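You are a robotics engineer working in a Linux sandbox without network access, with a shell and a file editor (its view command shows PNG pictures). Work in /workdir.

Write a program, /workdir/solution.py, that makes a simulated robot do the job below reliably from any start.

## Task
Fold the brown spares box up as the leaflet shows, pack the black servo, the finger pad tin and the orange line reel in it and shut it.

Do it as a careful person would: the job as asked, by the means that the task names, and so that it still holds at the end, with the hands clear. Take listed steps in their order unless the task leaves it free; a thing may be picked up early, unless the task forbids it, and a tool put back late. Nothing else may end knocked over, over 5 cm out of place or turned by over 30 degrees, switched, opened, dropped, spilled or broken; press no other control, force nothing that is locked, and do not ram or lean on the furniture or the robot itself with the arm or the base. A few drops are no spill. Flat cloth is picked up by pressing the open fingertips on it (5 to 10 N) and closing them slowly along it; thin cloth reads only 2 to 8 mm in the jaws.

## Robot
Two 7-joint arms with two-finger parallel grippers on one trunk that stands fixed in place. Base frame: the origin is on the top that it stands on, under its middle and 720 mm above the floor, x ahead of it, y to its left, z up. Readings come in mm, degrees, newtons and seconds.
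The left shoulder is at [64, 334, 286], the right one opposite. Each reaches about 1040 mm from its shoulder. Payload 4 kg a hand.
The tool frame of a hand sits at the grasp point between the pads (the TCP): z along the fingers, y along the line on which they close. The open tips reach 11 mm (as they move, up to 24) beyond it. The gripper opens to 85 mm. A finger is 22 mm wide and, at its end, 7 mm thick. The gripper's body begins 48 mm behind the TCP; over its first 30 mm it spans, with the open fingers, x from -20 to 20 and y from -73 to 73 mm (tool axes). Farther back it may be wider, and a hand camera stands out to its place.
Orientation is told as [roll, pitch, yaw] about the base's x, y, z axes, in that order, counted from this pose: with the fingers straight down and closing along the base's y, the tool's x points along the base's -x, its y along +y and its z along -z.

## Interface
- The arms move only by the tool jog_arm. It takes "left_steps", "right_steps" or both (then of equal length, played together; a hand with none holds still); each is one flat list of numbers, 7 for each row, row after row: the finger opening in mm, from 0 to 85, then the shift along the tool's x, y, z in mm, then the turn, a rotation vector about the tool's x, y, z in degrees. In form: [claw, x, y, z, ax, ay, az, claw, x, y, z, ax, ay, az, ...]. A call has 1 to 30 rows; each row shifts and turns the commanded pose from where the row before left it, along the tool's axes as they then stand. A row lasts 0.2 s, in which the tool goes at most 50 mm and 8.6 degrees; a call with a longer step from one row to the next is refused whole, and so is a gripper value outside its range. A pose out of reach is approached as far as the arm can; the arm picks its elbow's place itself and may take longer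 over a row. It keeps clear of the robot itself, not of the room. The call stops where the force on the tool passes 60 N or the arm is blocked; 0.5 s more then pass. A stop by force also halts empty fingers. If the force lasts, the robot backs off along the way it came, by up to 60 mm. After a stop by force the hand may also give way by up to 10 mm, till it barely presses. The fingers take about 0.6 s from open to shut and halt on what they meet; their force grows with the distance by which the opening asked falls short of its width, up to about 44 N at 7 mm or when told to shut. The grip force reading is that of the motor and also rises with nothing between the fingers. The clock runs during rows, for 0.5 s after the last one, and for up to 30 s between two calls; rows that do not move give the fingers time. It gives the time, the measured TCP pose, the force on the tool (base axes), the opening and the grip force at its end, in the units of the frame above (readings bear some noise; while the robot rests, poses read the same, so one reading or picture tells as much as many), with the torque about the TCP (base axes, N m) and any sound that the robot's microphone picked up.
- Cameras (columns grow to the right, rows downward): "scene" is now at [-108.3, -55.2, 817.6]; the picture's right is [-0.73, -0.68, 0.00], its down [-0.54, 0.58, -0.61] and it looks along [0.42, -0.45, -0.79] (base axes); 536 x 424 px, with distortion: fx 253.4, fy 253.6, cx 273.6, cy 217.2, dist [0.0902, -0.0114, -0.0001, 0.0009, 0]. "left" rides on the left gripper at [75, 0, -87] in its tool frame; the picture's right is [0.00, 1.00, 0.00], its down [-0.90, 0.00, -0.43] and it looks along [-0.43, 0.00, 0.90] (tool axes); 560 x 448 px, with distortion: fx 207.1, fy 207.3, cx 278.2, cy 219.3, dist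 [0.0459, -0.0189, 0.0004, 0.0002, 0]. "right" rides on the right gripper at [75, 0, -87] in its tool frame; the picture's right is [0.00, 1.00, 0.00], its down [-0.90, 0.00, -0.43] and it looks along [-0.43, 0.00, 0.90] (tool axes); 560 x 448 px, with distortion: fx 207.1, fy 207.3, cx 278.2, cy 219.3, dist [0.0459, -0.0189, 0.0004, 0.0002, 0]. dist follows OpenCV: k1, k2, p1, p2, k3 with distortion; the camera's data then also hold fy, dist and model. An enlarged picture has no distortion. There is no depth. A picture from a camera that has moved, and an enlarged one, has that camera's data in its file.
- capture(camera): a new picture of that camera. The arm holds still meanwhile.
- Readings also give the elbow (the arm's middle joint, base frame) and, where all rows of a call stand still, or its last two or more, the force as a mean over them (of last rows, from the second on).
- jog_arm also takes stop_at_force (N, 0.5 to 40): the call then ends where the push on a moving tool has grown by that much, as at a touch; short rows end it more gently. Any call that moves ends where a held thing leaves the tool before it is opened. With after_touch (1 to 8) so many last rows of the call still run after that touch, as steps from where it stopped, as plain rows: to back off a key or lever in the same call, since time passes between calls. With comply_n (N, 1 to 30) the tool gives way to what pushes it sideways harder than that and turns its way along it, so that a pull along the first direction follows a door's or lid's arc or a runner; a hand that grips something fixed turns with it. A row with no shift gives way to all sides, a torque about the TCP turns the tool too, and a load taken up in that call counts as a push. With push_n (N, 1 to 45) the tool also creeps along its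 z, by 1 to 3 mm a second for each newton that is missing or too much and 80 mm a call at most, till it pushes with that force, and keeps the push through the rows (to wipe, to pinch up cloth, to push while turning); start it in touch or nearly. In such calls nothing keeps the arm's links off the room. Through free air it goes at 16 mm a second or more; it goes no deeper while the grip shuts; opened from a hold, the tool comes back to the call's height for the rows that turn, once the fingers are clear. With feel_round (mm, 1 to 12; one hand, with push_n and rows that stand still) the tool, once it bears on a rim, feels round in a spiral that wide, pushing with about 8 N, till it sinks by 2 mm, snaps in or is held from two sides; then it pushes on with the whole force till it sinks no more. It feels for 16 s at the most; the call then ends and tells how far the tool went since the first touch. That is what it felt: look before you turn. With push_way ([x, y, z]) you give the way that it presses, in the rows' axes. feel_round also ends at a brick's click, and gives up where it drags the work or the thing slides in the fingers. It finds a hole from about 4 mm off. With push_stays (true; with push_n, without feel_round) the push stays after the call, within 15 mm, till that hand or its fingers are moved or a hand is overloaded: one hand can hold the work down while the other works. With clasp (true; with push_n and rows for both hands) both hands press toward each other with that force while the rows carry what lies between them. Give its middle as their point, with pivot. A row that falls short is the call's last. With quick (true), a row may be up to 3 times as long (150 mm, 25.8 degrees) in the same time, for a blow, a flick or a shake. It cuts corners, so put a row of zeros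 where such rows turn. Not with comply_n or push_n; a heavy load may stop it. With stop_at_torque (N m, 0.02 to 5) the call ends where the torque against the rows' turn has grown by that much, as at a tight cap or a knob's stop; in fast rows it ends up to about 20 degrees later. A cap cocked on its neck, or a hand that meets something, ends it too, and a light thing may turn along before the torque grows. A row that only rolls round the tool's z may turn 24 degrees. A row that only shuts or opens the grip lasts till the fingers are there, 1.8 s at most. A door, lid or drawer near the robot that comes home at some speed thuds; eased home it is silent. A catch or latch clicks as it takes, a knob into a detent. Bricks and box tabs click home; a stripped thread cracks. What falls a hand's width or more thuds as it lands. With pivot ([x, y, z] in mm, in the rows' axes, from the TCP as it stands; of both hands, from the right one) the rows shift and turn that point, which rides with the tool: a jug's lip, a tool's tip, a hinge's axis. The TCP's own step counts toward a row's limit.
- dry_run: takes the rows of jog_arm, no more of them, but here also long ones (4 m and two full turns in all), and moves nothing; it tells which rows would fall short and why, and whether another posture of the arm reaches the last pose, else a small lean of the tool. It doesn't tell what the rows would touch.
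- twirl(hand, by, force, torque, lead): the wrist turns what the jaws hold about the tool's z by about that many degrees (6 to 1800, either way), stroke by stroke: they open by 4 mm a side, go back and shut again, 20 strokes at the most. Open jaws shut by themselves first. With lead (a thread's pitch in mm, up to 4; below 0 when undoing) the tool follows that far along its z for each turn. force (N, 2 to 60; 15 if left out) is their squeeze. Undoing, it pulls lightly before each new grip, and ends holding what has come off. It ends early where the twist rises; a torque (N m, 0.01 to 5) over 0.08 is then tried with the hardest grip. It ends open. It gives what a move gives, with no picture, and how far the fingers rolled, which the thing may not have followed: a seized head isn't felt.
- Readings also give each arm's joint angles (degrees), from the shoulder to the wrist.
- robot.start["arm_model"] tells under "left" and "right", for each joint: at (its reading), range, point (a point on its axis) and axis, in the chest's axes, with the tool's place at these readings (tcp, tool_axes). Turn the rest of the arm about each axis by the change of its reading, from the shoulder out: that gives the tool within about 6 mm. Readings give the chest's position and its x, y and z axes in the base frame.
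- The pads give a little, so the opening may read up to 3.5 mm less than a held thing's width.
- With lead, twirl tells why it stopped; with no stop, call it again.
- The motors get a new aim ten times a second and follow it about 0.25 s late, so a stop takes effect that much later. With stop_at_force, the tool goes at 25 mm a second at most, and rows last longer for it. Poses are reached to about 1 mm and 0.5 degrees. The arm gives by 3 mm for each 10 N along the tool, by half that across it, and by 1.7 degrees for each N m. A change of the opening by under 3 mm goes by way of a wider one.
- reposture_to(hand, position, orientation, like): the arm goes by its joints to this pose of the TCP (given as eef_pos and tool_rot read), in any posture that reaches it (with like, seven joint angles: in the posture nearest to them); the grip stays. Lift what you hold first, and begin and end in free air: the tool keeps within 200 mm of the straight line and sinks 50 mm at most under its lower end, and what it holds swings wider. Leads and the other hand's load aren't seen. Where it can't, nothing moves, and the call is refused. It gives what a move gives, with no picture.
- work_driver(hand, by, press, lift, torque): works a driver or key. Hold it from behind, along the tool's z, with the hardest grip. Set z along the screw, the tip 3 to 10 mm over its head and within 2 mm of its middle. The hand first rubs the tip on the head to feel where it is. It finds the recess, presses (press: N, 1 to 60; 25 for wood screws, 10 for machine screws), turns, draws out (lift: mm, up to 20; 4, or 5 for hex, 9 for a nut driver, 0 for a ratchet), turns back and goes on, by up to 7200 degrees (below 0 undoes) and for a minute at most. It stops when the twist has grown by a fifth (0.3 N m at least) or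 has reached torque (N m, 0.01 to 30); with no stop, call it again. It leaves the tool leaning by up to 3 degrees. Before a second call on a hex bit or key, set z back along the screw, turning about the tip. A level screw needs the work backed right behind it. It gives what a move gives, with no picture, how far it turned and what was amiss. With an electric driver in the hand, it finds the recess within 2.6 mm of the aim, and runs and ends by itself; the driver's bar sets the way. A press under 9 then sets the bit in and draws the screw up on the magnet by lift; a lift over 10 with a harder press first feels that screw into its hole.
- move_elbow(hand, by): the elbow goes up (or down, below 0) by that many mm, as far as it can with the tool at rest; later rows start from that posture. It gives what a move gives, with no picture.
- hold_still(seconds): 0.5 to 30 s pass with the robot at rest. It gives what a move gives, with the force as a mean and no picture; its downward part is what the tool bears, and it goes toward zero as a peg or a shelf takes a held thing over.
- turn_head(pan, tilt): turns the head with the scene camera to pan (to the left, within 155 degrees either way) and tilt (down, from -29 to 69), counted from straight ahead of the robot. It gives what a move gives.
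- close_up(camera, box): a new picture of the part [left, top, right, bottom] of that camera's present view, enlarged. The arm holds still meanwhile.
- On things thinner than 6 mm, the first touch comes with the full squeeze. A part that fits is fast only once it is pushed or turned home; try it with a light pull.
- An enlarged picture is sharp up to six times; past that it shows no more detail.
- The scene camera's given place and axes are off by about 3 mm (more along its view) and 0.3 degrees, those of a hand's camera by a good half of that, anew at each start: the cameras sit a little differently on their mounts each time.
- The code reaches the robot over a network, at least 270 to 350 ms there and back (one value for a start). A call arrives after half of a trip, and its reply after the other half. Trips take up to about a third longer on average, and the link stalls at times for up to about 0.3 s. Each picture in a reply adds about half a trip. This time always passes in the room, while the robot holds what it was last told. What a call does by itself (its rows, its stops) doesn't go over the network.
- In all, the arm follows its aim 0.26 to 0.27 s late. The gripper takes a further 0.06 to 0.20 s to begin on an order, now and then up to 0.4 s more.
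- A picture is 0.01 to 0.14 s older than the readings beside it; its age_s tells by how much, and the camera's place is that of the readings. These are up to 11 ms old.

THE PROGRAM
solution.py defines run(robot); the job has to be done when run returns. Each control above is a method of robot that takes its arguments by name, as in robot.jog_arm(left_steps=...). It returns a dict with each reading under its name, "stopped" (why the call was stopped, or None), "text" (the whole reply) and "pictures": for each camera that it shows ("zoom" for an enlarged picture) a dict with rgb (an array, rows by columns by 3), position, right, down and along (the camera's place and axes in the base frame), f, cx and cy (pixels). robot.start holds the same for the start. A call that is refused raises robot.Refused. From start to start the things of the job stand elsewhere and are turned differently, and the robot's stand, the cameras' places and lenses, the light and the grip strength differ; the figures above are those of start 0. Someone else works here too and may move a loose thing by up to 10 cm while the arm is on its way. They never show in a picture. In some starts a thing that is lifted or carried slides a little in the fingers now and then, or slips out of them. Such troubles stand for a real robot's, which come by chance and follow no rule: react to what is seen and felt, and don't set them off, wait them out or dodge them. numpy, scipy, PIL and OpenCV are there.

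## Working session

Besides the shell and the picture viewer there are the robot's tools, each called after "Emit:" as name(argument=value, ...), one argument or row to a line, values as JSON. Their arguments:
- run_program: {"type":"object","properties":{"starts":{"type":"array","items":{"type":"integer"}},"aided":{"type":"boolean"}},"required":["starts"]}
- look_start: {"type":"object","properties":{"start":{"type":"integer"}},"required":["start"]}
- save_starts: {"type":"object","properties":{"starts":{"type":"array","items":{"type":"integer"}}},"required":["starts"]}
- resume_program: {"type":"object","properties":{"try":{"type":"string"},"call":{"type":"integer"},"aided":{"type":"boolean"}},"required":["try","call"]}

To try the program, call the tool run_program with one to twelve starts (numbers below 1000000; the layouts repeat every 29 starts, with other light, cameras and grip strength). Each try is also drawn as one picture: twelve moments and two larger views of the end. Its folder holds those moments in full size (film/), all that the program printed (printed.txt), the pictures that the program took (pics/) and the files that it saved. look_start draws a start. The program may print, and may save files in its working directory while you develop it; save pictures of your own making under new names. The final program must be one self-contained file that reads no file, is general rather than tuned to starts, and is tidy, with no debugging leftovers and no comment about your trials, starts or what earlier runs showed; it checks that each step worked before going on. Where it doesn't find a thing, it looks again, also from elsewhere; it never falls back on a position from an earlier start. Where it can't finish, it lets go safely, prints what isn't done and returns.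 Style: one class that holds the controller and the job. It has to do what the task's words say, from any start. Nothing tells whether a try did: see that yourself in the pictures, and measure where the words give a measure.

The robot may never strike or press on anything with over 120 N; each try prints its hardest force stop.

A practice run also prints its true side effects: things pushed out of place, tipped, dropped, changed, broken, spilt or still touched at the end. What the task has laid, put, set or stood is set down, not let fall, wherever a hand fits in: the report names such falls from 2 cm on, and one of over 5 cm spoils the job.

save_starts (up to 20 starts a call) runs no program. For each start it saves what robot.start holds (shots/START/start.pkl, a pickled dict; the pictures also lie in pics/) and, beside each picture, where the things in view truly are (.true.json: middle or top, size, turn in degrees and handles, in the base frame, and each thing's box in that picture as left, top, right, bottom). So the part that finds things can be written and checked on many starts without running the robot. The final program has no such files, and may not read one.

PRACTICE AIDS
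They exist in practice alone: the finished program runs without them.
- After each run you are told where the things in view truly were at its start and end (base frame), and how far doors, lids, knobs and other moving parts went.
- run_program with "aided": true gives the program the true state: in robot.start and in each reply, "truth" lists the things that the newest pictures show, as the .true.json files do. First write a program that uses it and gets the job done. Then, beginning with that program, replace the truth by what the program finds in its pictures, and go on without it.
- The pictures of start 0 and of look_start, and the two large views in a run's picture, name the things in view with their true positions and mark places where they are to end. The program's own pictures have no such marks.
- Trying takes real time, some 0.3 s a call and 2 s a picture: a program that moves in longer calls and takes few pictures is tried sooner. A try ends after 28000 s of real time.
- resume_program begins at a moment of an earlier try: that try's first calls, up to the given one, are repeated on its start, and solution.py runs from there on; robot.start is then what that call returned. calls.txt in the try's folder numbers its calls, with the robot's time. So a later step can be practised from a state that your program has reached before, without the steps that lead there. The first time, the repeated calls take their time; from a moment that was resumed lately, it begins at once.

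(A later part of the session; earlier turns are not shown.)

```bash
cd /workdir; cat src/a_head.py src/b_init.py src/h_fold.py
```

```text
"""Folds the spares box, packs the servo, the tin and the reel in it and shuts it.

Lengths are in mm, angles in degrees, forces in N. The box frame has its origin in the
middle of the box floor, x to the right, y toward the lid and z up.
"""
import itertools
from collections import Counter, namedtuple

import cv2
import numpy as np
from scipy.ndimage import maximum_filter1d
from scipy.spatial.transform import Rotation

X, Y, Z = np.eye(3)
DOWN = np.diag([-1.0, 1.0, -1.0])
CIRCLE = np.array([(np.cos(a), np.sin(a)) for a in np.arange(16) * np.pi / 8])
HANDS = ("left", "right")
OTHER = {"left": "right", "right": "left"}

# Arm and hand. Balls are x, y, z, radius in the tool frame; the first four are the fingers.
UPPER_ARM, FOREARM, WRIST_TO_TCP = 421.0, 314.0, 309.5
TIP = np.array([11.0, 6.3, 24.2])
HAND_BALLS = np.array([
    (0, 3, 12, 13), (0, -3, 12, 13), (0, 3, -8, 15), (0, -3, -8, 15),
    (0, 20, -28, 20), (0, -20, -28, 20), (0, 42, -58, 24), (0, -42, -58, 24),
    (0, 0, -62, 26), (0, 0, -105, 43), (77, 0, -95, 24), (-40, 0, -95, 25), (0, 0, -155, 45),
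    (50, 0, -152, 31), (0, 0, -205, 46), (0, 0, -258, 47), (0, 0, -310, 50)], float)
BALL_SPREAD = np.array([.5, -.5, .5, -.5, .45, -.45, .12, -.12] + [0] * 9)

# The leaflet stands as an A: half its length, half its foot, how far its ridge is set back, and its height.
LEAFLET = (210.0, 96.5, 45.0, 265.0)

# How far things stand out from the upper part of the back wall, and how high a hand waits over the card.
PEGS, HOVER = 120.0, 60.0

# How far a thing is lifted to carry it over the free table, and over the walls of the box.
LOW_LIFT, HIGH_LIFT = 28.0, 75.0

# The things to pack: name -> (opening of the jaws round it, radius that it takes up, height).
SERVO, REEL, TIN = "black servo", "orange line reel", "finger pad tin"
ITEMS = {SERVO: (72.0, 32.0, 20.0), TIN: (70.0, 24.5, 19.0), REEL: (70.0, 25.0, 19.0)}
SERVO_BLOCKS = ((20, -18.5, 18.5), (27, 8, 10.5))
SERVO_LABEL = np.array([(x, y, 20) for x in (-15.5, 15.5) for y in (-16.5, 6)])

# The colour of each thing's top and of its underside, with the least share of it on a spot.
ITEM_COLOURS = {SERVO: (("purple", .12), ("black", .35)), REEL: (("orange", .12),), TIN: (("white", .3), ("grey", .5))}

# How far a hand may be held back from its aim before its arm counts as blocked.
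MOST_GIVE = 32.0

# The blank: panel -> (parent, a point of its crease, direction away from the parent, outline).
CARD, WALL = 3.0, 9.5
PANELS = {
    "floor": (None, (0, 0), (0, 1), [(-91.5, -96.5), (91.5, -96.5), (91.5, 96.5), (-91.5, 96.5)]),
    "front wall": ("floor", (0, -96.5), (0, -1), [(-93, -96.5), (-93, -145.7), (93, -145.7), (93, -96.5)]),
    "wall top": ("front wall", (0, -145.7), (0, -1), [(-91, -145.7), (-88.5, -152.3), (88.5, -152.3), (91, -145.7)]),
    "inner wall": ("wall top", (0, -152.3), (0, -1), [(-88.5, -152.3), (-86, -199.2), (86, -199.2), (88.5, -152.3)]),
    "back wall": ("floor", (0, 96.5), (0, 1), [(-91.5, 96.5), (91.5, 96.5), (91.5, 145.9), (-91.5, 145.9)]),
    "lid": ("back wall", (0, 145.9), (0, 1), [(-88, 145.9), (88, 145.9), (88, 329), (-88, 329)]),
    "lid flap": ("lid", (0, 329), (0, 1), [(-83, 329), (83, 329), (72, 371), (-72, 371)]),
}
for _name, _s in (("right", 1), ("left", -1)):
    for _panel, _parent, _point, _out, _outline in (
            ("side", "floor", (91.5, 0), (1, 0), [(91.5, -93.3), (140.7, -93.3), (140.7, 93.3), (91.5, 93.3)]),
            ("front ear", _name + " side", (116.5, -93.3), (0, -1),
             [(94.5, -93.3), (94.5, -153), (128, -153), (138.5, -133), (138.5, -93.3)]),
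            ("back ear", _name + " side", (116.5, 93.3), (0, 1),
             [(94.5, 93.3), (138.5, 93.3), (138.5, 130), (128, 149.5), (94.5, 149.5)]),
            ("lid wing", "lid", (87.5, 250), (1, 0),
             [(87.5, 152), (103, 156), (117, 167), (126, 182), (129, 197), (129, 307), (87.5, 323)])):
        PANELS[f"{_name} {_panel}"] = (_parent, (_s * _point[0], _point[1]), (_s * _out[0], _out[1]),
                                       [(_s * x, y) for x, y in _outline][::_s])

# Each panel as points along its edges, on both faces.
PANEL_POINTS = {
    name: np.array([(*point, z) for a, b in zip(outline, outline[1:] + outline[:1]) for z in (0, CARD)
                    for point in np.linspace(a, b, int(np.hypot(*np.subtract(a, b)) / 50) + 1, endpoint=False)])
    for name, (_, _, _, outline) in PANELS.items()}

# The folds in the leaflet's order; within a stage the order is free.
STAGES = (("right side", "left side"), ("right front ear", "left front ear", "right back ear", "left back ear"),
          ("front wall",), ("right lid wing", "left lid wing", "lid flap"), ("back wall",), ("lid",))
TRAY = ("right side", "left side", "right front ear", "left front ear", "front wall", "wall top", "inner wall")
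BACK_EARS = STAGES[1][2:]

# The angles at which a step leaves the panels that it moves.
FOLDED = {"front wall": dict.fromkeys(TRAY + BACK_EARS, 90), "lid flap": {"lid flap": 58}, "back wall": {"back wall": 24, "lid": 5},
          "lid": dict.fromkeys(("back wall", "lid", "lid flap"), 90)}
for _name in ("right", "left"):
    _ears = _name + " front ear", _name + " back ear"
    FOLDED[_name + " side"] = {_name + " side": 85, **dict.fromkeys(_ears, -37)}
    FOLDED.update({_ear: {_ear: 86} for _ear in _ears}, **{_name + " lid wing": {_name + " lid wing": 100}})

# How far a flap is bent over and for how many rows it is held there, and the least angle at which a panel counts as folded
# (the lid's together with the back wall's).
OVERBEND = {"side": (161, 0), "wing": (176, 7), "flap": (110, 0)}
LEAST_ANGLE = {"side": 68, "ear": 45, "front wall": 75, "wing": 72, "flap": 35, "back wall": 11, "lid": 166}

# Where the things go in the box frame: clear of the wings, of the flap and of the finger that holds the floor.
PACKED = {SERVO: (0, 50, CARD), TIN: (-34, -6, CARD), REEL: (34, -6, CARD)}

# The fingertips' ways over the front strip: y, z, and the forces that they bear outward and upward.
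# The first lifts the front wall along, so that the strip breaks at the crease nearer to it and its tabs will reach the floor.
ROLL_START = ((-206, 24, 0, 0), (-206, 0, 0, 4), (-199, 0, 10, 3), (-198, 7, 10, 0), (-193.5, 21, 7, 1), (-185.5, 37, 6, 1),
              (-175.5, 51, 6, 2), (-162, 60, 5, 2), (-154, 62, 4, 1))
ROLL_OVER = ((-208, 48, 0, 0), (-206, 3, 0, 0), (-195, 3, 6, 0), (-188, 13, 8, 0), (-172, 23, 6, 0), (-145, 33, 6, 0), (-136, 46, 5, 0),
             (-124, 56, 4, 0), (-108, 64, 3, 1), (-92, 69, 3, 1), (-74, 70, 2, 2), (-58, 66, 2, 3))
ROLL_AGAIN = ((-175, 50, 0, 0), (-160, 25, 0, 0), (-130, 30, 2, 0), (-115, 38, 3, 0), (-106, 46, 3, 0), (-104, 53, 3, 0), (-97, 59, 3, 2),
              (-88, 62, 3, 3), (-74, 63, 2, 3), (-58, 63, 2, 3))

# The way over the wall and down astride it: y of the hand's middle, z of the fingertips, the opening, and the force that they bear upward.
OVER_WALL = ((-67, 62, 0, 4), (-75, 61, 16, 4, 9), (-83, 61, 32, 4, 9), (-91, 61, 48, 4, 9), (-99, 61, 64, 4, 9), (-99, 43, 64, 6))
ASTRIDE = ((-91, 41, 46, 6), (-86.5, 36, 33, 7), (-86.5, 5, 33, 4))

# Other angles at which some steps may leave their panels: they spring back, or a crease bends that should not or the wrong way.
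OUTCOMES = {
    **{ear: ((ear,), ((27,), (-80,))) for ear in STAGES[1]},
    "front wall": (TRAY[4:], ((8, 40, 8), (50, 49, 20), (48, 52, 52), (46, 38, 64), (50, 14, 76), (19, 18, 80))),
    "back wall": (("back wall", "lid"), ((80, 4), (50, 4), (26, 25), (0, 25))),
    "lid": (("back wall", "lid", "lid flap"), ((86, 72, 45), (68, 60, 45), (50, 52, 45), (50, 55, 8), (26, 36, 45), (80, 4, 45))),
}

# The fingertips' way behind the lid: y, z, and how far above them the lid's end lies on the fingers.
BEHIND_LID = np.array([
    (350, 180, 0), (348, 38, 0), (321, 38, 24), (296, 94, 24), (258, 140, 24), (209, 175, 24),
    (154, 192, 24), (93, 190, 0), (50, 175, 0), (24, 146, 0), (22, 110, 0), (44, 78, 0), (68, 63, 0)], float)

# Where a hand is told to be, how wide, and the longest shift in a row on the way there.
Aim = namedtuple("Aim", "p R width step", defaults=(0.0, 45.0))


def vec(*parts):
    return np.array(parts, float)


def unit(v):
    return v / np.maximum(np.linalg.norm(v, axis=-1, keepdims=True), 1e-9)


def turn(axis, angle):
    """Rotation matrices about an axis; axis and angle may be stacks."""
    return Rotation.from_rotvec(unit(np.asarray(axis, float)) * np.radians(angle)[..., None]).as_matrix()


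def dot(a, b):
    return (a * b).sum(-1)


def apply(R, v):
    return (R @ v[..., None])[..., 0]


def wrap(angle):
    return (angle + 180) % 360 - 180


def heading_of(axes):
    return np.degrees(np.arctan2(axes[1, 0], axes[0, 0]))


def finger_reach(width):
    """How far the fingertips reach beyond the TCP at that opening."""
    return np.sqrt(57.5 ** 2 - (width / 2 - 5.5) ** 2) - 33


class Setback(Exception):
    """A step did not work out this time."""


class Lost(Setback):
    """A thing is not where it was thought to be; the plan for the folds still stands."""


class BoxJob:
    """Controls both arms and does the job."""

    def __init__(self, robot):
        self.robot = robot
        self.reply = start = robot.start
        self.chest, self.arm_model = np.array(start["chest position"]), start["arm_model"]
        self.shoulder = {hand: self.chest + vec(*self.arm_model[hand]["point"][0][:2], 0) for hand in HANDS}
        self.head = head = np.array(start["pictures"]["scene"]["position"])
        self.posts = [(s * (1, 1, 0), s, 52) for s in self.shoulder.values()]
        self.posts += [(vec(0, 0, 0), vec(0, 0, 90), 50), (vec(-10, 0, 110), vec(35, 0, 110), 40),
                       (vec(0, 0, 110), head * .7, 25), (head * .7, head, 45)]
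        self.radii = np.r_[HAND_BALLS[:, 3], [47] * 3, [52] * 4]
        self.table = self.leaflet = self.place = self.plan = None
        self.shaped = None, None
        self.angles, self.items, self.steps, self.scores, self.done = {}, {}, {}, {}, []
        self.carrying = self.pinching = None
        self.packed, self.fallen, self.barred = set(), {}, []
        self.guesses, self.clicks = [{}], 0
        self.rolled = self.bumped = False
        self.aim = {hand: Aim(*self.pose(hand), min(start[hand + "_gripper_width"], 85.0)) for hand in HANDS}

    # ------------------------------------------------------------------ folding

    def posed(self, p, R, step=45.0):
        """The aim for a tool pose that is given in the box frame."""
        return Aim(self.place[0] + self.place[1] @ p, self.place[1] @ R, 0.0, step)

    def take_up(self, name):
        """Chooses how to do a step here, brings both hands over it and looks where the box now is.

        Gives the pushing hand, the holding hand, and the push and the hold in the box frame.
        """
        step = self.step_for(name, self.done)
        for _ in range(3):
            score, hand, i, j = self.rate_step(step, self.place, 0.0)
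            if score < 0:
                raise Setback(f"the hands cannot both reach the {name}")
            push, hold = ({key: value[k] for key, value in ways.items() if np.ndim(value)}
                          for ways, k in ((step["push"], i), (step["hold"], j)))
            goals = {hand: (push["p"][0], push["R"][0]), OTHER[hand]: (hold["p"][0] + HOVER * Z, hold["R"][0])}
            self.bring({h: self.posed(*pose) for h, pose in goals.items()})
            self.find_box(HANDS)
            if all(np.linalg.norm(self.posed(*pose).p - self.aim[h].p) < 14 for h, pose in goals.items()):
                self.expect(name)
                return hand, OTHER[hand], push, hold
        raise Setback("the box did not stay where it was seen")

    def expect(self, name):
        """Sets the guesses for the next look: the step has worked, has got part of the way, or has done nothing."""
        now, before, after = self.guesses[0], self.angles_after(self.done), self.angles_after(self.done + [name])
        changed = {panel: (before.get(panel, 0), angle) for panel, angle in after.items() if before.get(panel) != angle}
        worked, partly = ({**now, **{panel: a + share * (b - a) for panel, (a, b) in changed.items()}} for share in (1, .52))
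        self.guesses = [worked, *(self.outcomes(name, worked) or [partly]), now]

    @staticmethod
    def outcomes(name, angles):
        panels, others = OUTCOMES.get(name, ((), ()))
        return [{**angles, **dict(zip(panels, other))} for other in others]

    def feel_edge(self, hand, held, edge, R, out, squeeze, room=9):
        """Sets the fingertips on the table and pushes them against the card.

        Gives how far its edge is from where it was thought, and how much farther than reckoned the hand has to aim for a force.
        """
        holder, found, slack = OTHER[hand], np.zeros(3), 0.0

        def at(r, force, step):
            return self.loaded(hand, Aim(edge + found + (r - slack) * out, R), force, step)

        self.must_move({holder: self.press(holder, held, 38), hand: [Aim(edge + (room + 2) * out + 8 * Z, R, 0, 25), at(room, 6 * Z, 4)]})
        for _ in range(3):
            if self.force(hand)[2] > 3:
                break
            found[2] -= 2
            self.must_move({hand: [at(room, 6 * Z, 4)]})
        self.note("down", hand, holder)
        level = self.pose(hand)[0][2] - edge[2]
        brace = self.bear(holder, 38 * Z - .6 * squeeze * out)
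        way = [at(0, 5 * Z + out, 4)]
        for _ in range(4):
            self.must_move({hand: way + [at(0, 4 * Z + squeeze * out, 3)], holder: [self.aim[holder]] * (3 * len(way)) + [brace]})
            self.note("push", hand, holder)
            p, force, way = self.pose(hand)[0], self.force(hand), []
            found += dot(p - edge - found, out) * out
            slack = np.clip(dot(p - self.aim[hand].p - self.give(hand) @ force, out), 0, 6)
            if dot(force, out) > .55 * squeeze:
                return vec(*found[:2], level), slack
        raise Setback("the card's edge was not felt")

    def pry(self, hand, held, crease, R, out, depth, angle, squeeze):
        """Lifts a flap by friction on its edge; gives its crease as it was felt."""
        found, slack = self.feel_edge(hand, held, crease + depth * out, R, out, squeeze)
        crease, way = crease + found, []
        for a in np.radians(np.arange(0, angle + 1, 3)):
            radial, across = np.cos(a) * out + np.sin(a) * Z, np.sin(a) * out - np.cos(a) * Z
            way.append(self.loaded(hand, Aim(crease + (depth - slack) * radial, R), squeeze * radial + min(24 * a, 5) * across, 45))
        self.must_move({hand: way})
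        self.note("pried", hand, OTHER[hand])
        return crease

    def fold_flap(self, name):
        """Pries a side, a wing or the flap up, gets behind its edge and pushes it right over, as it springs half back."""
        hand, holder, push, hold = self.take_up(name)
        most, dwell = next(value for key, value in OVERBEND.items() if name.endswith(key))
        held, depth = self.posed(hold["p"][0], hold["R"][0]), push["depth"]
        out = self.place[1] @ vec(*PANELS[name][2], 0)
        spot, R = self.posed(push["spot"], push["R"][0])[:2]
        crease = spot + self.tip_offset(R, out)
        if self.angles.get(name, 0) < 18:
            crease = self.pry(hand, held, crease, R, out, depth, 36, 18)
        else:
            self.must_move({holder: self.press(holder, held, 38)})

        def at(r, z, force=0 * Z, speed=45):
            return self.loaded(hand, Aim(crease + r * out + z * Z, R), force, speed)

        way = [at(depth + 6, .55 * depth, speed=8), at(depth + 6, 3, speed=12), at(depth - 2, 2, 12 * out, 4)]
        for a in np.radians(np.arange(20, 91, 7)):
            way.append(at(depth * np.cos(a), 2 + min(depth * (np.sin(a) - .26), depth - 17), max(12 - 5 * a, 6) * out))
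        self.must_move({hand: way, holder: [self.bear(holder, 38 * Z - 5 * out)]})
        self.note("upright", hand, holder)
        way, radius = [], depth - 12
        for a in np.radians(np.linspace(100, most - 3, 6)):
            force = np.interp(a, np.radians((132, 150)), (6, 20)) if "side" in name else 6
            way.append(at(radius * np.cos(a) + 1.5 * np.sin(a), radius * np.sin(a) + 1.5 - 1.5 * np.cos(a),
                          force * (np.sin(a) * out - np.cos(a) * Z), 8))
        for _ in range(4):
            self.must_move({hand: way})
            corner = self.pose(hand)[0] - crease - 1.5 * Z
            reached = np.degrees(np.arctan2(corner[2], dot(corner, out))) % 360 + 2.3
            self.note(f"over {reached:.1f}", hand, holder)
            if reached > most - 2 or self.force(hand)[2] > 38:
                break
            way = [self.shifted(hand, -min(1.1 * (most - reached), 6) * Z, 4)]
        if dwell:
            self.must_move({hand: [self.aim[hand]] * dwell})
        self.lift_off(hand, holder)

    def sweep_ear(self, name):
        """Sweeps an ear right round, eases it back, leaves it upward, and nudges its side upright again."""
        hand, holder, push, hold = self.take_up(name)
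        way = [self.posed(*pose) for pose in zip(push["path"], push["turns"])]
        first = 0 if self.angles[name] < -52 else 3
        if not first:
            self.must_move({hand: [way[0]._replace(p=way[0].p + 62 * Z)]})
        self.must_move({holder: self.press(holder, self.posed(hold["p"][0], hold["R"][0]), 30),
                        hand: [way[first]._replace(step=15)] + way[first + 1:] + way[-1:] * 10})
        self.note("swept", hand, holder)
        wall, out = self.posed(push["p"][-1], push["R"][-1], 20), np.sign(PANELS[name][1][0]) * self.place[1][:, 0]
        over = [self.posed(push["p"][1], push["R"][1], 16), *(wall._replace(p=wall.p + 24 * out + z * Z) for z in (40, 0))]
        self.must_move({hand: way[-2:13:-1] + over + [self.loaded(hand, wall, 6 * out, 6)]})
        self.note("nudged", hand, holder)
        self.must_move({hand: [wall._replace(p=wall.p + 16 * out, step=10)]})
        self.lift_off(hand, holder)

    def roll_front(self, name):
        """Rolls the front strip over the ears, or raises it again if it has sprung back, and locks it."""
        hand, holder, push, hold = self.take_up(name)
        held, out = self.posed(hold["p"][0], hold["R"][0]), -self.place[1][:, 1]
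        spot, R = self.posed(push["spot"], push["R"][0])[:2]
        middle = spot + self.tip_offset(R, out)

        def along(marks, speed):
            return [self.loaded(hand, Aim(middle - y * out + z * Z, R), f * out + g * Z, speed) for y, z, f, g in marks]

        if self.angles.get(name, 0) + self.angles.get("wall top", 0) < 20:
            middle = self.pry(hand, held, middle + 149 * out, R, out, 50.2, 38, 14) - 149 * out
            self.must_move({hand: along(ROLL_START, 6), holder: [self.bear(holder, 38 * Z - 5 * out)]})
            self.note("lifted", hand, holder)
        else:
            self.must_move({holder: self.press(holder, held, 38)})
        way = along(ROLL_AGAIN if self.rolled else ROLL_OVER, 6)
        self.must_move({hand: [way[0]._replace(step=12)] + way[1:6]})
        self.note("upright", hand, holder)
        self.must_move({hand: way[6:]})
        self.note("rolled", hand, holder)
        self.rolled = True
        self.pinch_front(hand, middle - self.tip_offset(R, out), self.place[1] @ push["R"][-1])
        self.lift_off(hand, holder)

    def pinch_front(self, hand, middle, R):
        """Turns the hand across the wall, comes down astride it, pinches the inner wall home and presses the tabs into their slots.

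        The tabs jam on the floor unless the pinch is rocked, so that the inner finger draws them up.
        """
        holder, (along, back, _) = OTHER[hand], self.place[1].T

        def astride(y, z, width, force, step=6, rock=0.0):
            tips = middle + self.tip_offset(R) + y * back + z * Z + TIP[2] * R[:, 2]
            rocked = turn(along, rock) @ R
            return self.loaded(hand, Aim(tips - finger_reach(width) * rocked[:, 2], rocked, width), force * Z, step)

        self.must_move({hand: [astride(*mark) for mark in OVER_WALL]})
        self.note("opened", hand, holder)
        for mark in ASTRIDE:
            self.slip_to(hand, astride(*mark))
        self.note("astride", hand)
        self.must_move({holder: [self.bear(holder, 3 * Z)._replace(step=8)]})
        self.pinching = hand
        self.slip_to(hand, astride(-92, 5, 24, 0, 45))
        self.slip_to(hand, self.aim[hand]._replace(width=0.0))
        self.note(f"pinched {self.reply[hand + '_gripper_width']}", hand)
        for _ in range(3):
            for rock in (6.0, -3.0):
                self.slip_to(hand, astride(-93, 5, 0, 0, 45, rock))
                self.note(f"rocked {self.reply[hand + '_gripper_width']}", hand)
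            if self.reply[hand + "_gripper_width"] < WALL + 1:
                break
        wall = dot(self.pose(hand)[0] + TIP[2] * self.pose(hand)[1][:, 2] - middle, back)
        self.slip_to(hand, astride(wall, 7, 44, 0))
        self.note("let go", hand)
        self.pinching = None
        self.slip_to(hand, astride(wall, 104, 44, 0, 15))
        self.must_move({hand: [astride(wall, 104, 0, 0)] * 3})
        self.move({hand: [astride(wall, 50, 0, 0, 5)]}, stop_at_force=5)
        if self.pose(hand)[0][2] < astride(wall, 58, 0, 0).p[2]:
            self.must_move({hand: [astride(wall, 52, 0, 32, 3)]})
        self.note("top", hand)

    def crease_back(self, name):
        """Raises the lid by a wing and holds it up for a while, so that it will bend at the foot of the back wall."""
        hand, holder, push, hold = self.take_up(name)
        way = [self.posed(*pose, 16) for pose in zip(push["path"], push["turns"])]
        self.must_move({holder: self.press(holder, self.posed(hold["p"][0], hold["R"][0]), 28),
                        hand: [way[0]._replace(p=way[0].p + 60 * Z, width=36)] * 2 + [way[0]._replace(width=36)]})
        self.pinch(hand)
        self.must_move({hand: way[1:7] + way[6:7] * 10})
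        self.note("raised", hand)
        self.must_move({hand: way[7:]})
        self.pinch(hand, 30)
        self.note("let go", hand)
        self.lift_off(hand, holder)

    def shut_lid(self, name):
        """One hand brings the lid over from behind and clamps it; the other bends the flap in behind the front wall."""
        hand, holder, push, hold = self.take_up(name)
        back = self.place[1][:, 1]
        behind, clamp = ([self.posed(*pose, 16) for pose in zip(push[part], push[part + " turns"])] for part in ("behind", "clamp"))
        stop, guide = (self.posed(hold["p"][k], hold["R"][k], 20) for k in (0, -1))

        def off(aim, shift, step=20):
            return aim._replace(p=aim.p + shift, step=step)

        def tuck(away, step=5):
            return self.loaded(holder, off(guide, -away * back), -2 * back, step)

        self.must_move({hand: [aim._replace(step=40) for aim in behind[:2]],
                        holder: [off(stop, 35 * Z - 20 * back), off(stop, -20 * back), off(stop, 0 * Z, 5)]})
        self.note("behind", hand, holder)
        for way in (behind[2:8], behind[8:]) if self.angles["lid"] < 25 else (behind[-1:],):
            self.must_move({hand: way})
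            self.note("raise", hand, holder)
        self.must_move({hand: [self.loaded(hand, clamp[0], force * Z) for force in (6, 28)]})
        self.note("clamp", hand, holder)
        self.guesses = [guess for guess in self.guesses if guess["lid"] > 25]
        self.must_move({holder: [self.loaded(holder, stop, -7 * back, 2)]})
        self.note("feel", holder)
        felt = np.clip(dot(self.pose(holder)[0] - stop.p, back), -5, 5)
        guide = off(guide, felt * back)
        self.must_move({holder: [off(stop, -35 * back), off(guide, -50 * back, 30), tuck(20, 10)]})
        self.note("tuck 20", holder)
        self.must_move({holder: [tuck(0, 4)]})
        self.note("tuck 0", holder)
        top, tucked = off(guide, 22 * back - 3 * Z), dot(self.force(holder), back) > -10
        if tucked:
            self.must_move({hand: [self.loaded(hand, aim, 28 * Z) for aim in clamp[1:] for _ in range(2)],
                            holder: [tuck(0)] * 3 + [tuck(9, 1.5), tuck(25)]})
            self.note("lower", hand, holder)
            p, R = self.pose(hand)
            tucked = p[2] + TIP[2] * R[2, 2] < 53.7
        self.must_move({holder: [off(guide, -45 * back), off(guide, -45 * back + 60 * Z)]})
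        if tucked:
            self.must_move({holder: [off(top, 60 * Z)]})
            self.move({holder: [off(top, 10 * Z, 5)]}, stop_at_force=3.5)
            self.note("felt", hand, holder)
            tucked = self.pose(holder)[0][2] < top.p[2] + 15
        if tucked:
            self.must_move({holder: [self.loaded(holder, top, 12 * Z)] * 10})
            self.note("press", hand, holder)
        self.lift_off(hand, holder)
        self.stand_back(120)
        if not tucked:
            self.guesses.append(self.guesses.pop(0))
            raise Setback("the flap did not go in behind the front wall")

    def stand_back(self, most):
        """Raises both hands as far as there is room, and gives the card time to spring back if it will."""
        rises = np.linspace(0, most, 5)[:, None] * Z
        gaps = [self.air_gaps(hand, aim.p + rises, aim.R, aim.width)[:, :5].min(1) for hand, aim in self.aim.items()]
        rise = rises[np.cumprod(np.min(gaps, 0)[1:] > 8).sum()]
        self.move({hand: [self.shifted(hand, rise, 30)] for hand in HANDS})
        self.call("hold_still", seconds=3)

    def stays(self, name):
        """Whether a step's panel was last seen folded."""
        angle = self.angles.get(name, 0) + self.angles.get("back wall", 0) * (name == "lid")
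        return angle >= next(least for key, least in LEAST_ANGLE.items() if name.endswith(key))

    def fold(self, name):
        """Does a step, and looks whether the card stays as it should; in doubt, and at the shut lid, also from higher up."""
        moves = {"front wall": self.roll_front, "back wall": self.crease_back, "lid": self.shut_lid}
        moves.get(name, self.sweep_ear if "ear" in name else self.fold_flap)(name)
        before, guesses = self.as_slide(self.place), list(self.guesses)
        views = self.find_box(HANDS)
        if "ear" in name and self.angles[name] > 0:
            dragged = int(self.travel(before, self.as_slide(self.place)) > 22)
            self.guesses, self.angles[name] = [guesses[dragged]], guesses[dragged][name]
        if name == "lid" or not self.stays(name) and "ear" not in name:
            self.withdraw()
            self.face(self.place[0])
            self.guesses = guesses
            self.find_box(("scene", *HANDS), views)
        self.note("done " + name)
        if not self.stays(name):
            if name == "back wall":
                self.done = [step for step in self.done if step not in BACK_EARS]
                self.steps, self.scores = {}, {}
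            raise Setback(f"the {name} did not stay folded")
        if name == "front wall" and self.clicks < 2:
            self.clicks += 1
            raise Setback("the tabs were not heard to click home")
        self.done.append(name)
        if name == "back wall":
            self.guesses = [guess for guess in self.guesses if guess.get(name, 0) > 0]
        elif "front wall" not in self.done or "ear" not in name:
            self.guesses = [self.angles_after(self.done)]
            self.angles = {**self.guesses[0], name: self.angles[name]}
```

```bash
cd /workdir; cat src/i_job.py src/e_move.py
```

```text
    # ------------------------------------------------------------------ the job

    def limber_up(self):
        """Lifts the hands over the leaflet's height, unwinds the wrists and takes the elbows away from the back wall."""
        ways = {}
        for hand, sign in zip(HANDS, (-1, 1)):
            (p, R, *_), shoulder, elbow = self.aim[hand], self.shoulder[hand], vec(*self.reply[hand + "_elbow"])
            p, roll = vec(*p[:2], max(p[2], LEAFLET[3] + 80)), sign * self.reply[hand + "_joint angles"][6]
            away = -np.sign(np.cross(elbow - shoulder, (*self.table[1, :2], 0))[2])
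            swing = turn(Z, away * np.clip((PEGS + 70 - self.table_gaps(elbow)[1]) / 5, 0, 10))
            ways[hand] = [Aim(p, R), Aim(shoulder + swing @ (p - shoulder), swing @ turn(Z, np.clip(roll, -90, 90) - roll) @ R)]
        self.move(ways)
        for _ in range(2):
            self.raise_elbows()

    def survey(self):
        """Finds the table, the leaflet, the blank and the things."""
        if self.table is None:
            views = [self.view(picture) for picture in self.robot.start["pictures"].values()]
            self.find_table(views)
            self.limber_up()
            views += self.look("scene")
        else:
            views = self.look(*HANDS)
            for side in (-300, 300):
                self.face(vec(350, side, 0))
                views += self.look("scene")
        self.find_table(views)
        self.find_leaflet(views)
        views = [self.crop(view) for view in views]
        _, q, _, agreed = self.fit_box(views, self.search_box(views), {}, 4, 1)
        if agreed < .8:
            raise Setback("the blank was not seen")
        self.place = self.from_slide(q)
        self.seek_items(views)

    def work(self):
        """Does all that is left to do."""
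        if self.place is None:
            self.survey()
        else:
            if self.bumped:
                self.face(self.leaflet[0])
                self.find_leaflet([self.view(self.call("capture", camera="scene")["pictures"]["scene"])])
                self.bumped, self.plan, self.scores = False, None, {}
            self.face(self.place[0])
            self.find_box(("scene", *HANDS))
            if len(self.items) < len(ITEMS):
                views = self.look(*HANDS)
                self.review(views)
                self.seek_items(views + self.look("scene"))
        self.plan = self.plan or self.plan_work(self.as_slide(self.place), self.done, len(self.scores) + 20000)
        if self.plan is None:
            raise Setback("no place was found where both hands reach the card")
        packing = next((k for k, (_, names) in enumerate(self.plan) if "back wall" in names), 0)
        for k, (path, names) in enumerate(self.plan):
            names = [name for name in names if name not in self.done]
            if names:
                self.slide_to(path[-1], names, [later for later, _ in self.plan[k + 1:packing + 1]])
            for name in names:
                if name == "back wall":
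                    self.pack()
                self.fold(name)

    def let_go(self):
        """Puts back what is carried, opens a pinch and lifts the hands that are low, the higher one first."""
        if self.carrying:
            self.attempt(lambda: self.carry_to(self.carrying[2]))
        if self.carrying:
            self.attempt(lambda: self.set_down(self.carrying[2].p[2]))
        if self.pinching:
            self.pinch(self.pinching, 30)
        low = sorted((hand for hand in HANDS if self.pose(hand)[0][2] < 95), key=lambda hand: -self.pose(hand)[0][2])
        if low:
            self.lift_off(*low)

    def withdraw(self):
        """Takes both hands away from the box."""
        for hand in HANDS if self.place else ():
            self.bring({hand: self.aside(hand, self.aim[OTHER[hand]], Aim(self.place[0] + 60 * Z, DOWN))})

    def attempt(self, action):
        """Carries out an action; gives what went wrong, or None."""
        try:
            action()
        except (Setback, self.robot.Refused) as error:
            self.note(f"setback: {error}")
            self.plan = self.plan if isinstance(error, Lost) else None
            return str(error)

    def run(self):
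        """Works on after each setback, till ten have come at the same point of the job."""
        setbacks = Counter()
        while 10 not in setbacks.values():
            trouble = self.attempt(self.work)
            self.attempt(self.let_go)
            if not trouble:
                break
            point = len(self.done), len(self.packed)
            setbacks[point] += 1
            if setbacks[point] > 2:
                self.attempt(self.withdraw)
        self.attempt(self.withdraw)
        if trouble:
            left = [name for names in STAGES for name in names if name not in self.done]
            loose = [name for name in ITEMS if name not in self.packed]
            print(f"Not finished, as {trouble}. Not folded: {', '.join(left) or 'nothing'}. Not packed: {', '.join(loose) or 'nothing'}.")
        else:
            print("The box is folded, packed and shut.")

    # ------------------------------------------------------------------ moving

    def call(self, name, **arguments):
        reply = getattr(self.robot, name)(**arguments)
        self.reply = reply if "left_eef_pos" in reply else self.reply
        self.clicks += str(reply.get("heard")).count("click")
        self.bumped |= "passed its limit" in str(reply.get("stopped"))
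        return reply

    def pose(self, hand):
        turned = Rotation.from_euler("xyz", self.reply[hand + "_tool_rot"], degrees=True).as_matrix()
        return vec(*self.reply[hand + "_eef_pos"]), turned @ DOWN

    def force(self, hand):
        return vec(*self.reply[hand + "_wrist_force"])

    def settle(self, *hands):
        """After a move that was cut short, takes the measured poses as the aims."""
        for hand in hands:
            self.aim[hand] = Aim(*self.pose(hand), self.aim[hand].width)

    def chain(self, hand, angles):
        """The TCP, the tool's axes, the joints' places and the Jacobian at these joint angles."""
        model = self.arm_model[hand]
        R, shift, points, axes = np.eye(3), self.chest, [], []
        for angle, at, point, axis in zip(angles, model["at"], np.array(model["point"]), np.array(model["axis"])):
            points.append(R @ point + shift)
            axes.append(R @ unit(axis))
            R = R @ turn(axis, angle - at)
            shift = points[-1] - R @ point
        p = R @ model["tcp"] + shift
        return p, R @ np.transpose(model["tool_axes"]), np.array(points), np.r_[np.cross(axes, p - points).T, np.transpose(axes)]

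    def give(self, hand):
        """The matrix that tells how far a hand yields, where it now is, to a force on it."""
        _, R, _, J = self.chain(hand, self.reply[hand + "_joint angles"])
        return 1e-6 * J[:3] @ J[:3].T + .16 * np.eye(3) + .12 * np.outer(R[:, 2], R[:, 2])

    def shifted(self, hand, shift, step=45):
        aim = self.aim[hand]
        return aim._replace(p=aim.p + shift, step=step)

    def rows(self, hand, way):
        """The rows that lead a hand through these aims, each with the aim that it reaches."""
        p, R = self.aim[hand][:2]
        rows = []
        for aim in way:
            twist = Rotation.from_matrix(R.T @ aim.R).as_rotvec()
            n = int(np.ceil(max(1, np.linalg.norm(aim.p - p) / aim.step, np.degrees(np.linalg.norm(twist)) / 8.4)))
            shift, part = (aim.p - p) / n, Rotation.from_rotvec(twist / n).as_matrix()
            for _ in range(n):
                row = [aim.width, *(shift @ R), *np.degrees(twist / n)]
                p, R = p + shift, R @ part
                rows.append((row, Aim(p, R, aim.width)))
        return rows

    def move(self, ways, **options):
        """Leads the hands through their lists of aims, together; tells whether they got through."""
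        rows = {hand: self.rows(hand, way) for hand, way in ways.items()}
        count = max(map(len, rows.values()))
        for part in rows.values():
            last = part[-1][1]
            part += [([last.width] + [0] * 6, last)] * (count - len(part))
        for first in range(0, count, 30):
            parts = {hand: part[first:first + 30] for hand, part in rows.items()}
            self.call("jog_arm", **options,
                      **{hand + "_steps": [float(x) for row, _ in part for x in row] for hand, part in parts.items()})
            self.aim.update({hand: part[-1][1] for hand, part in parts.items()})
            if self.reply["stopped"]:
                self.settle(*HANDS)
                return False
            for hand in filter(self.fell_short, rows):
                self.bar(hand, self.aim[hand])
                self.settle(*rows)
                return False
        return True

    def bar(self, hand, aim):
        """Keeps later plans away from an aim that a hand could not get to."""
        self.barred.append((hand, aim.p - WRIST_TO_TCP * aim.R[:, 2]))
        self.scores.clear()

    def fell_short(self, hand):
        """Whether the last call could not bring a hand to its aim."""
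        told = any(key.startswith(hand + " hand out of reach") and "short by" in str(value) for key, value in self.reply.items())
        return told or np.linalg.norm(self.pose(hand)[0] - self.aim[hand].p) > 12 + 2 * np.linalg.norm(self.force(hand))

    def must_move(self, ways):
        if not self.move(ways):
            raise Setback(f"a move ended early ({self.reply['stopped'] or 'out of reach'})")

    def slip_to(self, hand, aim):
        """Goes on to an aim also where the robot halts because the card has slid between the fingers."""
        for _ in range(9):
            if self.move({hand: [aim]}) or "held thing" not in str(self.reply["stopped"]):
                break
        if self.reply["stopped"]:
            raise Setback(f"a move ended early ({self.reply['stopped']})")

    def polar(self, hand, aim):
        """A pose as bearing, distance and height of the wrist from the shoulder, heading and lean."""
        span = aim.p - WRIST_TO_TCP * aim.R[:, 2] - self.shoulder[hand]
        bearing = np.degrees(np.arctan2(span[1], span[0]))
        local = turn(Z, -bearing) @ aim.R
        lean = -unit(local[:2, 2]) * np.degrees(np.arccos(np.clip(-local[2, 2], -1, 1)))
        heading, roll = -heading_of(self.tool_turn(0.0, lean).T @ local), self.posture(hand, aim.p, aim.R)[2]
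        return vec(bearing, np.hypot(*span[:2]), span[2], roll + wrap(heading - roll), *lean)

    def from_polar(self, hand, q):
        flat = q.reshape(-1, 6)
        about = turn(Z, flat[:, 0])
        R = about @ self.tool_turn(flat[:, 3], flat[:, 4:])
        p = self.shoulder[hand] + about[..., 0] * flat[:, 1:2] + flat[:, 2:3] * Z + WRIST_TO_TCP * R[..., 2]
        return p.reshape(*q.shape[:-1], 3), R.reshape(*q.shape[:-1], 3, 3)

    def air_gaps(self, hand, p, R, width, *others):
        """The clearances of an arm in free air, one for each kind of obstacle, with the other arm at these aims.

        What is carried also keeps away from the table's open edge.
        """
        balls, ease = self.arm_shape(hand, p, R, width)
        gaps = [ease + 10, *self.room_gaps(hand, balls), balls[..., :4, 2].min(-1) - 40]
        if self.carries(hand):
            gaps.append(np.maximum(self.table_gaps(p)[..., 3] / 8 + 10, 9))
        if self.angles:
            gaps.append(self.card_gap((balls[..., :14, :] - self.place[0]) @ self.place[1], self.angles))
        gaps += [self.ball_gap(balls, self.arm_shape(OTHER[hand], *other[:3])[0]) - 8 for other in others]
        return np.stack(gaps, -1)

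    def arms_apart(self, hand, aim, other):
        return self.ball_gap(self.arm_shape(hand, *aim[:3])[0], self.arm_shape(OTHER[hand], *other[:3])[0])

    def route(self, hand, start, goal, other):
        """Aims that lead a hand through free air to its goal, or None."""
        a, b = self.polar(hand, start), self.polar(hand, goal)
        width = max(start.width, goal.width)
        ends = [self.air_gaps(hand, *aim[:2], width, other) for aim in (start, goal)]
        if ends[1].min() < -12 or self.arms_apart(hand, goal, other) < 2:
            return None
        t = np.linspace(0, 1, 25)
        rise = 5 * (np.abs(b - a) / (6, 45, 45, 8, 8, 8)).max() * t[:, None]
        need = np.minimum(np.minimum(ends[0] + rise, ends[1] + rise[::-1]) - 3,
                          np.minimum(ends[0].min() + rise, ends[1].min() + rise[::-1]).clip(9, 22))
        bumps = np.stack([np.interp(t, (0, .25, .75, 1), weights) for weights in ((0, 1, 0, 0), (0, 0, 1, 0))], 1)
        line, rng = a + t[:, None] * (b - a), np.random.default_rng(2)
        bend, best = np.zeros((1, 2, 6)), None
        for spread in (1, .6, 3, 1.5, .6, .3, 0):
            q = line + bumps @ bend
            lack = np.maximum(need - self.air_gaps(hand, *self.from_polar(hand, q), width, other), 0).max((1, 2))
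            cost = lack + (np.abs(np.diff(q, axis=1)) / (6, 45, 45, 8, 8, 8)).max(2).sum(1) / 3
            k = np.argmin(cost)
            best = (lack[k], q[k], bend[k])
            if lack[k] < 1:
                break
            noise = rng.normal(size=(120, 1, 6)) + .6 * rng.normal(size=(120, 2, 6))
            noise[0] = 0
            bend = bend[k] + spread * noise * (14, 60, 60, 25, 10, 10) * rng.uniform(.3, 1, (120, 1, 1))
        if best[0] > 14:
            return None
        q = best[1]
        effort = np.r_[0, np.cumsum(1e-6 + self.efforts(*self.from_polar(hand, q)))]
        marks = np.linspace(0, effort[-1], int(effort[-1]) + 2)[1:]
        p, R = self.from_polar(hand, np.stack([np.interp(marks, effort, column) for column in q.T], 1))
        return [Aim(*pose, goal.width, 49) for pose in zip(p, R)]

    def low_route(self, hand, start, goal, other):
        """The same for a hand that carries a thing: slower, and as low as the room allows, so that a fall would do no harm."""
        level = self.carrying[2].p[2]
        start = start._replace(p=vec(*start.p[:2], max(start.p[2], level + HIGH_LIFT)))
        way = self.route(hand, start, goal, other)
        if way is None:
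            return None
        p, R = (np.array([aim[k] for aim in [start] + way]) for k in (0, 1))
        crowded = np.any([np.linalg.norm((p - centre)[:, :2], axis=1) < 75 for centre, _ in self.items.values()], 0)
        drops = np.outer(np.maximum(p[:, 2] - level - LOW_LIFT - 14 * crowded, 0), np.linspace(0, 1, 6))
        gaps = np.delete(self.air_gaps(hand, p[:, None] - drops[..., None] * Z, R[:, None], 0.0, other), 5, -1)
        free = np.cumprod((gaps >= np.minimum(gaps[:, :1], 36) - 1).all(-1), 1)
        heights = maximum_filter1d(p[:, 2] - (drops * free).max(1), 3)
        return [Aim(vec(*point[:2], z), axes, 0.0, 30) for point, z, axes in zip(p, heights, R)]

    @staticmethod
    def efforts(p, R):
        """How many rows the stretches between these poses take."""
        angles = np.degrees(Rotation.from_matrix(np.swapaxes(R[:-1], 1, 2) @ R[1:]).magnitude())
        return np.maximum(np.linalg.norm(np.diff(p, axis=0), axis=1) / 44, angles / 7.8)

    def aside(self, hand, *others):
        """A pose out of the way for a hand, on its own side, with the other arm at these aims."""
        q = np.array(list(itertools.product(np.arange(-96, 97, 12), (320, 400, 480), (170, 260, 330),
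                                            (-70, 0, 70), [0], [0])), float)
        p, R = self.from_polar(hand, q)
        gap = self.air_gaps(hand, p, R, self.aim[hand].width, *others).min(-1)
        far = (np.abs(q - self.polar(hand, self.aim[hand])) / (6, 45, 45, 8, 8, 8)).max(1)
        apart = np.min([np.linalg.norm((p - other.p)[:, :2], axis=1) for other in others], 0)
        across = np.maximum(250 - p[:, 1] * np.sign(self.shoulder[hand][1]), 0)
        k = np.argmin(far / 2 + across / 12 - np.minimum(gap, 40) - np.minimum(apart, 350) / 12)
        return Aim(p[k], R[k], self.aim[hand].width)

    def plans(self, goals):
        """Orders of single moves that may bring the hands to their goals, the shortest first."""
        for order in itertools.permutations(goals):
            if len(order) == 2 or self.arms_apart(order[0], goals[order[0]], self.aim[OTHER[order[0]]]) > 70:
                yield [(hand, goals[hand]) for hand in order]
        for order in itertools.permutations(goals):
            hand, other = order[0], OTHER[order[0]]
            yield [(other, self.aside(other, self.aim[hand], goals[hand]))] + [(h, goals[h]) for h in order]
        for order in itertools.permutations(goals):
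            hand, other = order[0], OTHER[order[0]]
            away = self.aside(other, goals[hand])
            yield [(hand, self.aside(hand, self.aim[other], away)), (other, away)] + [(h, goals[h]) for h in order]

    def bring(self, goals):
        """Brings one hand or both through free air to these aims; a hand that is in the way goes aside."""
        for plan in self.plans(goals):
            aims, legs = dict(self.aim), []
            for hand, goal in plan:
                way = (self.low_route if self.carries(hand) else self.route)(hand, aims[hand], goal, aims[OTHER[hand]])
                if way is None:
                    break
                aims[hand] = way[-1]
                legs += [{hand: part} for part in self.portions(way)]
            else:
                for leg in legs:
                    self.must_move(leg)
                    self.raise_elbows()
                return
        for hand, goal in goals.items():
            self.bar(hand, goal)
        raise Setback("no free way for the arms")

    @staticmethod
    def portions(way, most=14):
        count = -(-len(way) // most)
        return [way[k * len(way) // count:(k + 1) * len(way) // count] for k in range(count)]

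    def raise_elbows(self):
        """Puts an elbow that has drifted sideways back on top, where the clearances count on it."""
        for hand in HANDS:
            off = self.posture(hand, *self.pose(hand))[1] - self.reply[hand + "_elbow"]
            if np.linalg.norm(off) > 80:
                self.call("move_elbow", hand=hand, by=float(off[2] + 30))

    def loaded(self, hand, aim, force, step=5):
        """The aim at which a hand that stands at this aim's pose bears that force; a stretched arm gets less."""
        beyond = self.give(hand) @ force
        return aim._replace(p=aim.p - beyond * min(1, MOST_GIVE / (np.linalg.norm(beyond) + 1e-9)), step=step)

    def bear(self, hand, force):
        """The aim at which a hand that presses on the card comes to bear that force, or as much of it as its arm can."""
        give, p = self.give(hand), self.pose(hand)[0]
        beyond = p - self.aim[hand].p - give @ self.force(hand) + np.outer(np.linspace(1, .4, 25), give @ force)
        return self.aim[hand]._replace(p=p - beyond[np.argmax(np.linalg.norm(beyond, axis=1) < MOST_GIVE)], step=3)

    def press(self, hand, held, force):
        """The aims that bring a hand down on the card with that force."""
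        return [held._replace(p=held.p + 6 * Z, step=30), self.loaded(hand, held, force * Z, 6)]

    def lift_off(self, *hands):
        """Lifts these hands straight up and clear, one after the other."""
        ways, wait = {}, 0
        for hand in hands:
            p = self.pose(hand)[0]
            ways[hand] = [self.aim[hand]] * wait + [self.aim[hand]._replace(p=vec(*p[:2], z), step=step)
                                                    for z, step in ((p[2] + 10, 14), (max(100, p[2] + 55), 25))]
            wait = len(self.rows(hand, ways[hand]))
        self.must_move(ways)

    def pinch(self, hand, width=0.0):
        """Shuts the fingers on the card where they stand, or opens them that wide."""
        self.pinching = None if width else hand
        self.must_move({hand: [self.aim[hand]._replace(width=width)]})
```

```bash
cd /workdir; cat dev/lg.sh; for s in 10 4 6 7 19; do echo "== $s"; grep -E "setback|STOP|^END" runs/074_start$s/log.txt | cut -c1-170; done
```

```text
#!/bin/bash
# lg.sh RUN [from] [to]: compact log
sed -e 's/ [lr] tip\[[^]]*\]//2; s/ \([lr]\) tip\[\([^]]*\)\]/ \1[\2]/g; s/  */ /g; s/\[ /[/g; s/ \]/]/g' /workdir/runs/$1/log.txt | grep -v '^ *elbow' | grep -v 'changed by as much as was asked' | awk -v a=${2:-0} -v b=${3:-9999} '{if ($1+0>0) n=$1+0; if (n>=a && n<=b) print}' | cut -c1-170
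== 10
15 STOP jog_arm stopped in row 11 (right hand): the force on the tool changed by as much as was asked; the commanded pose now 
29 STOP jog_arm stopped in row 11 (right hand): the force on the tool changed by as much as was asked; the commanded pose now 
42 119   . setback: INJECTED right side upright: |  
49 154   . setback: a move ended early (out of reach): | RS49 
150 404   . setback: INJECTED front wall upright: |  
151 406   . setback: a move ended early (out of reach): | WT20 FW10 IW8 
176 STOP jog_arm stopped in row 11 (right hand): the force on the tool changed by as much as was asked; the commanded pose now 
213 568   . setback: INJECTED left lid wing pried: |  
214 570   . setback: a move ended early (out of reach): | LLW18 
264 STOP jog_arm stopped in row 11 (right hand): the force on the tool changed by as much as was asked; the commanded pose now 
277 STOP jog_arm stopped in row 10 (right hand): the force on the tool changed by as much as was asked; the commanded pose now 
290 STOP jog_arm stopped in row 11 (right hand): the force on the tool changed by as much as was asked; the commanded pose now 
312 792   . setback: INJECTED lid raise2: |  
END 955.5 cpu 260 ['lid'] 
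== 4
14 STOP jog_arm stopped in row 11 (right hand): the force on the tool changed by as much as was asked; the commanded pose now 
28 STOP jog_arm stopped in row 12 (right hand): the force on the tool changed by as much as was asked; the commanded pose now 
39 108   . setback: INJECTED right side push: |  
40 110   . setback: a move ended early (out of reach): |  | box [-22.   1.] -2.4  
104 272   . setback: INJECTED left front ear swept: |  
105 275   . setback: a move ended early (out of reach): | LFE85 
145 STOP jog_arm stopped in row 12 (right hand): the force on the tool changed by as much as was asked; the commanded pose now 
184 STOP jog_arm stopped in row 2 (right hand): the held thing left the tool; the commanded pose is now the measured one
189 492   . setback: INJECTED front wall pinched: |  
216 STOP jog_arm stopped in row 11 (right hand): the force on the tool changed by as much as was asked; the commanded pose now 
231 609   . setback: INJECTED right lid wing over: |  
232 612   . setback: a move ended early (out of reach): | RLW90 
247 STOP jog_arm stopped in row 11 (right hand): the force on the tool changed by as much as was asked; the commanded pose now 
318 STOP jog_arm stopped in row 11 (right hand): the force on the tool changed by as much as was asked; the commanded pose now 
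332 STOP jog_arm stopped in row 11 (right hand): the force on the tool changed by as much as was asked; the commanded pose now 
344 STOP jog_arm stopped in row 11 (right hand): the force on the tool changed by as much as was asked; the commanded pose now 
373 929   . setback: INJECTED lid lower: |  
374 932   . setback: a move ended early (out of reach): |  | box [8. 5.] 0.2  
END 1063.2 cpu 199 ['lid'] 
== 6
14 STOP jog_arm stopped in row 11 (right hand): the force on the tool changed by as much as was asked; the commanded pose now 
24 STOP jog_arm stopped in row 15 (right hand): the held thing left the tool; the commanded pose is now the measured one
24 78   . setback: the finger pad tin is not in the hand: |  
42 STOP jog_arm stopped in row 12 (right hand): the force on the tool changed by as much as was asked; the commanded pose now 
78 181   . setback: INJECTED left side push: |  
79 183   . setback: a move ended early (out of reach): |  | box [7. 6.] 1.7  
181 438   . setback: INJECTED front wall let go: |  
257 622   . setback: INJECTED lid flap over: |  
264 642   . setback: a move ended early (out of reach): | LF57 
299 STOP jog_arm stopped in row 11 (right hand): the force on the tool changed by as much as was asked; the commanded pose now 
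312 STOP jog_arm stopped in row 11 (right hand): the force on the tool changed by as much as was asked; the commanded pose now 
326 STOP jog_arm stopped in row 11 (right hand): the force on the tool changed by as much as was asked; the commanded pose now 
358 853   . setback: INJECTED lid felt: |  
359 855   . setback: a move ended early (out of reach): |  | box [5. 6.] -0.3  
372 901   . setback: a move ended early (out of reach): | LS90 lid94 LF86 | box [ 12. -95.] 5.0  
373 902   . setback: a move ended early (out of reach): |  | box [  7. -92.] 6.0  
END 1052.3 cpu 244 ['lid'] 
== 7
12 STOP jog_arm stopped in row 12 (right hand): the force on the tool changed by as much as was asked; the commanded pose now 
93 STOP jog_arm stopped in row 12 (right hand): the force on the tool changed by as much as was asked; the commanded pose now 
105 STOP jog_arm stopped in row 12 (right hand): the force on the tool changed by as much as was asked; the commanded pose now 
141 359   . setback: INJECTED front wall rolled: |  
142 362   . setback: a move ended early (out of reach): | RFE86 FW45 WT28 IW6 LFE94 | box [6. 2.] 0.6  
167 STOP jog_arm stopped in row 11 (right hand): the force on the tool changed by as much as was asked; the commanded pose now 
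200 507   . setback: INJECTED left lid wing over: |  
201 510   . setback: a move ended early (out of reach): | LLW89 | box [1. 8.] -0.1  
205 511   . setback: no free way for the arms: |  
219 STOP jog_arm stopped in row 12 (right hand): the force on the tool changed by as much as was asked; the commanded pose now 
276 STOP jog_arm stopped in row 12 (right hand): the force on the tool changed by as much as was asked; the commanded pose now 
290 STOP jog_arm stopped in row 11 (right hand): the force on the tool changed by as much as was asked; the commanded pose now 
303 STOP jog_arm stopped in row 11 (right hand): the force on the tool changed by as much as was asked; the commanded pose now 
337 833   . setback: INJECTED lid raise: |  
359 897   . setback: a move ended early (out of reach): |  
379 986   . setback: a move ended early (out of reach): | LS90 LF85 
397 1030   . setback: no free way for the arms: |  
408 1070   . setback: the box was not seen: |  
END 1261.7 cpu 317 ['lid'] 
== 19
12 STOP jog_arm stopped in row 11 (right hand): the force on the tool changed by as much as was asked; the commanded pose now 
41 STOP jog_arm stopped in row 11 (right hand): the force on the tool changed by as much as was asked; the commanded pose now 
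54 STOP jog_arm stopped in row 11 (right hand): the force on the tool changed by as much as was asked; the commanded pose now 
153 388   . setback: INJECTED front wall opened: |  
154 391   . setback: a move ended early (out of reach): | IW11 WT43 FW49 RS85 LS85 | box [-2.  4.] -0.2  
179 STOP jog_arm stopped in row 3 (right hand): the held thing left the tool; the commanded pose is now the measured one
189 STOP jog_arm stopped in row 11 (right hand): the force on the tool changed by as much as was asked; the commanded pose now 
263 STOP jog_arm stopped in row 11 (right hand): the force on the tool changed by as much as was asked; the commanded pose now 
277 STOP jog_arm stopped in row 11 (right hand): the force on the tool changed by as much as was asked; the commanded pose now 
289 STOP jog_arm stopped in row 10 (right hand): the force on the tool changed by as much as was asked; the commanded pose now 
325 796   . setback: INJECTED lid raise2: |  
END 937.8 cpu 199 ['lid'] 
```

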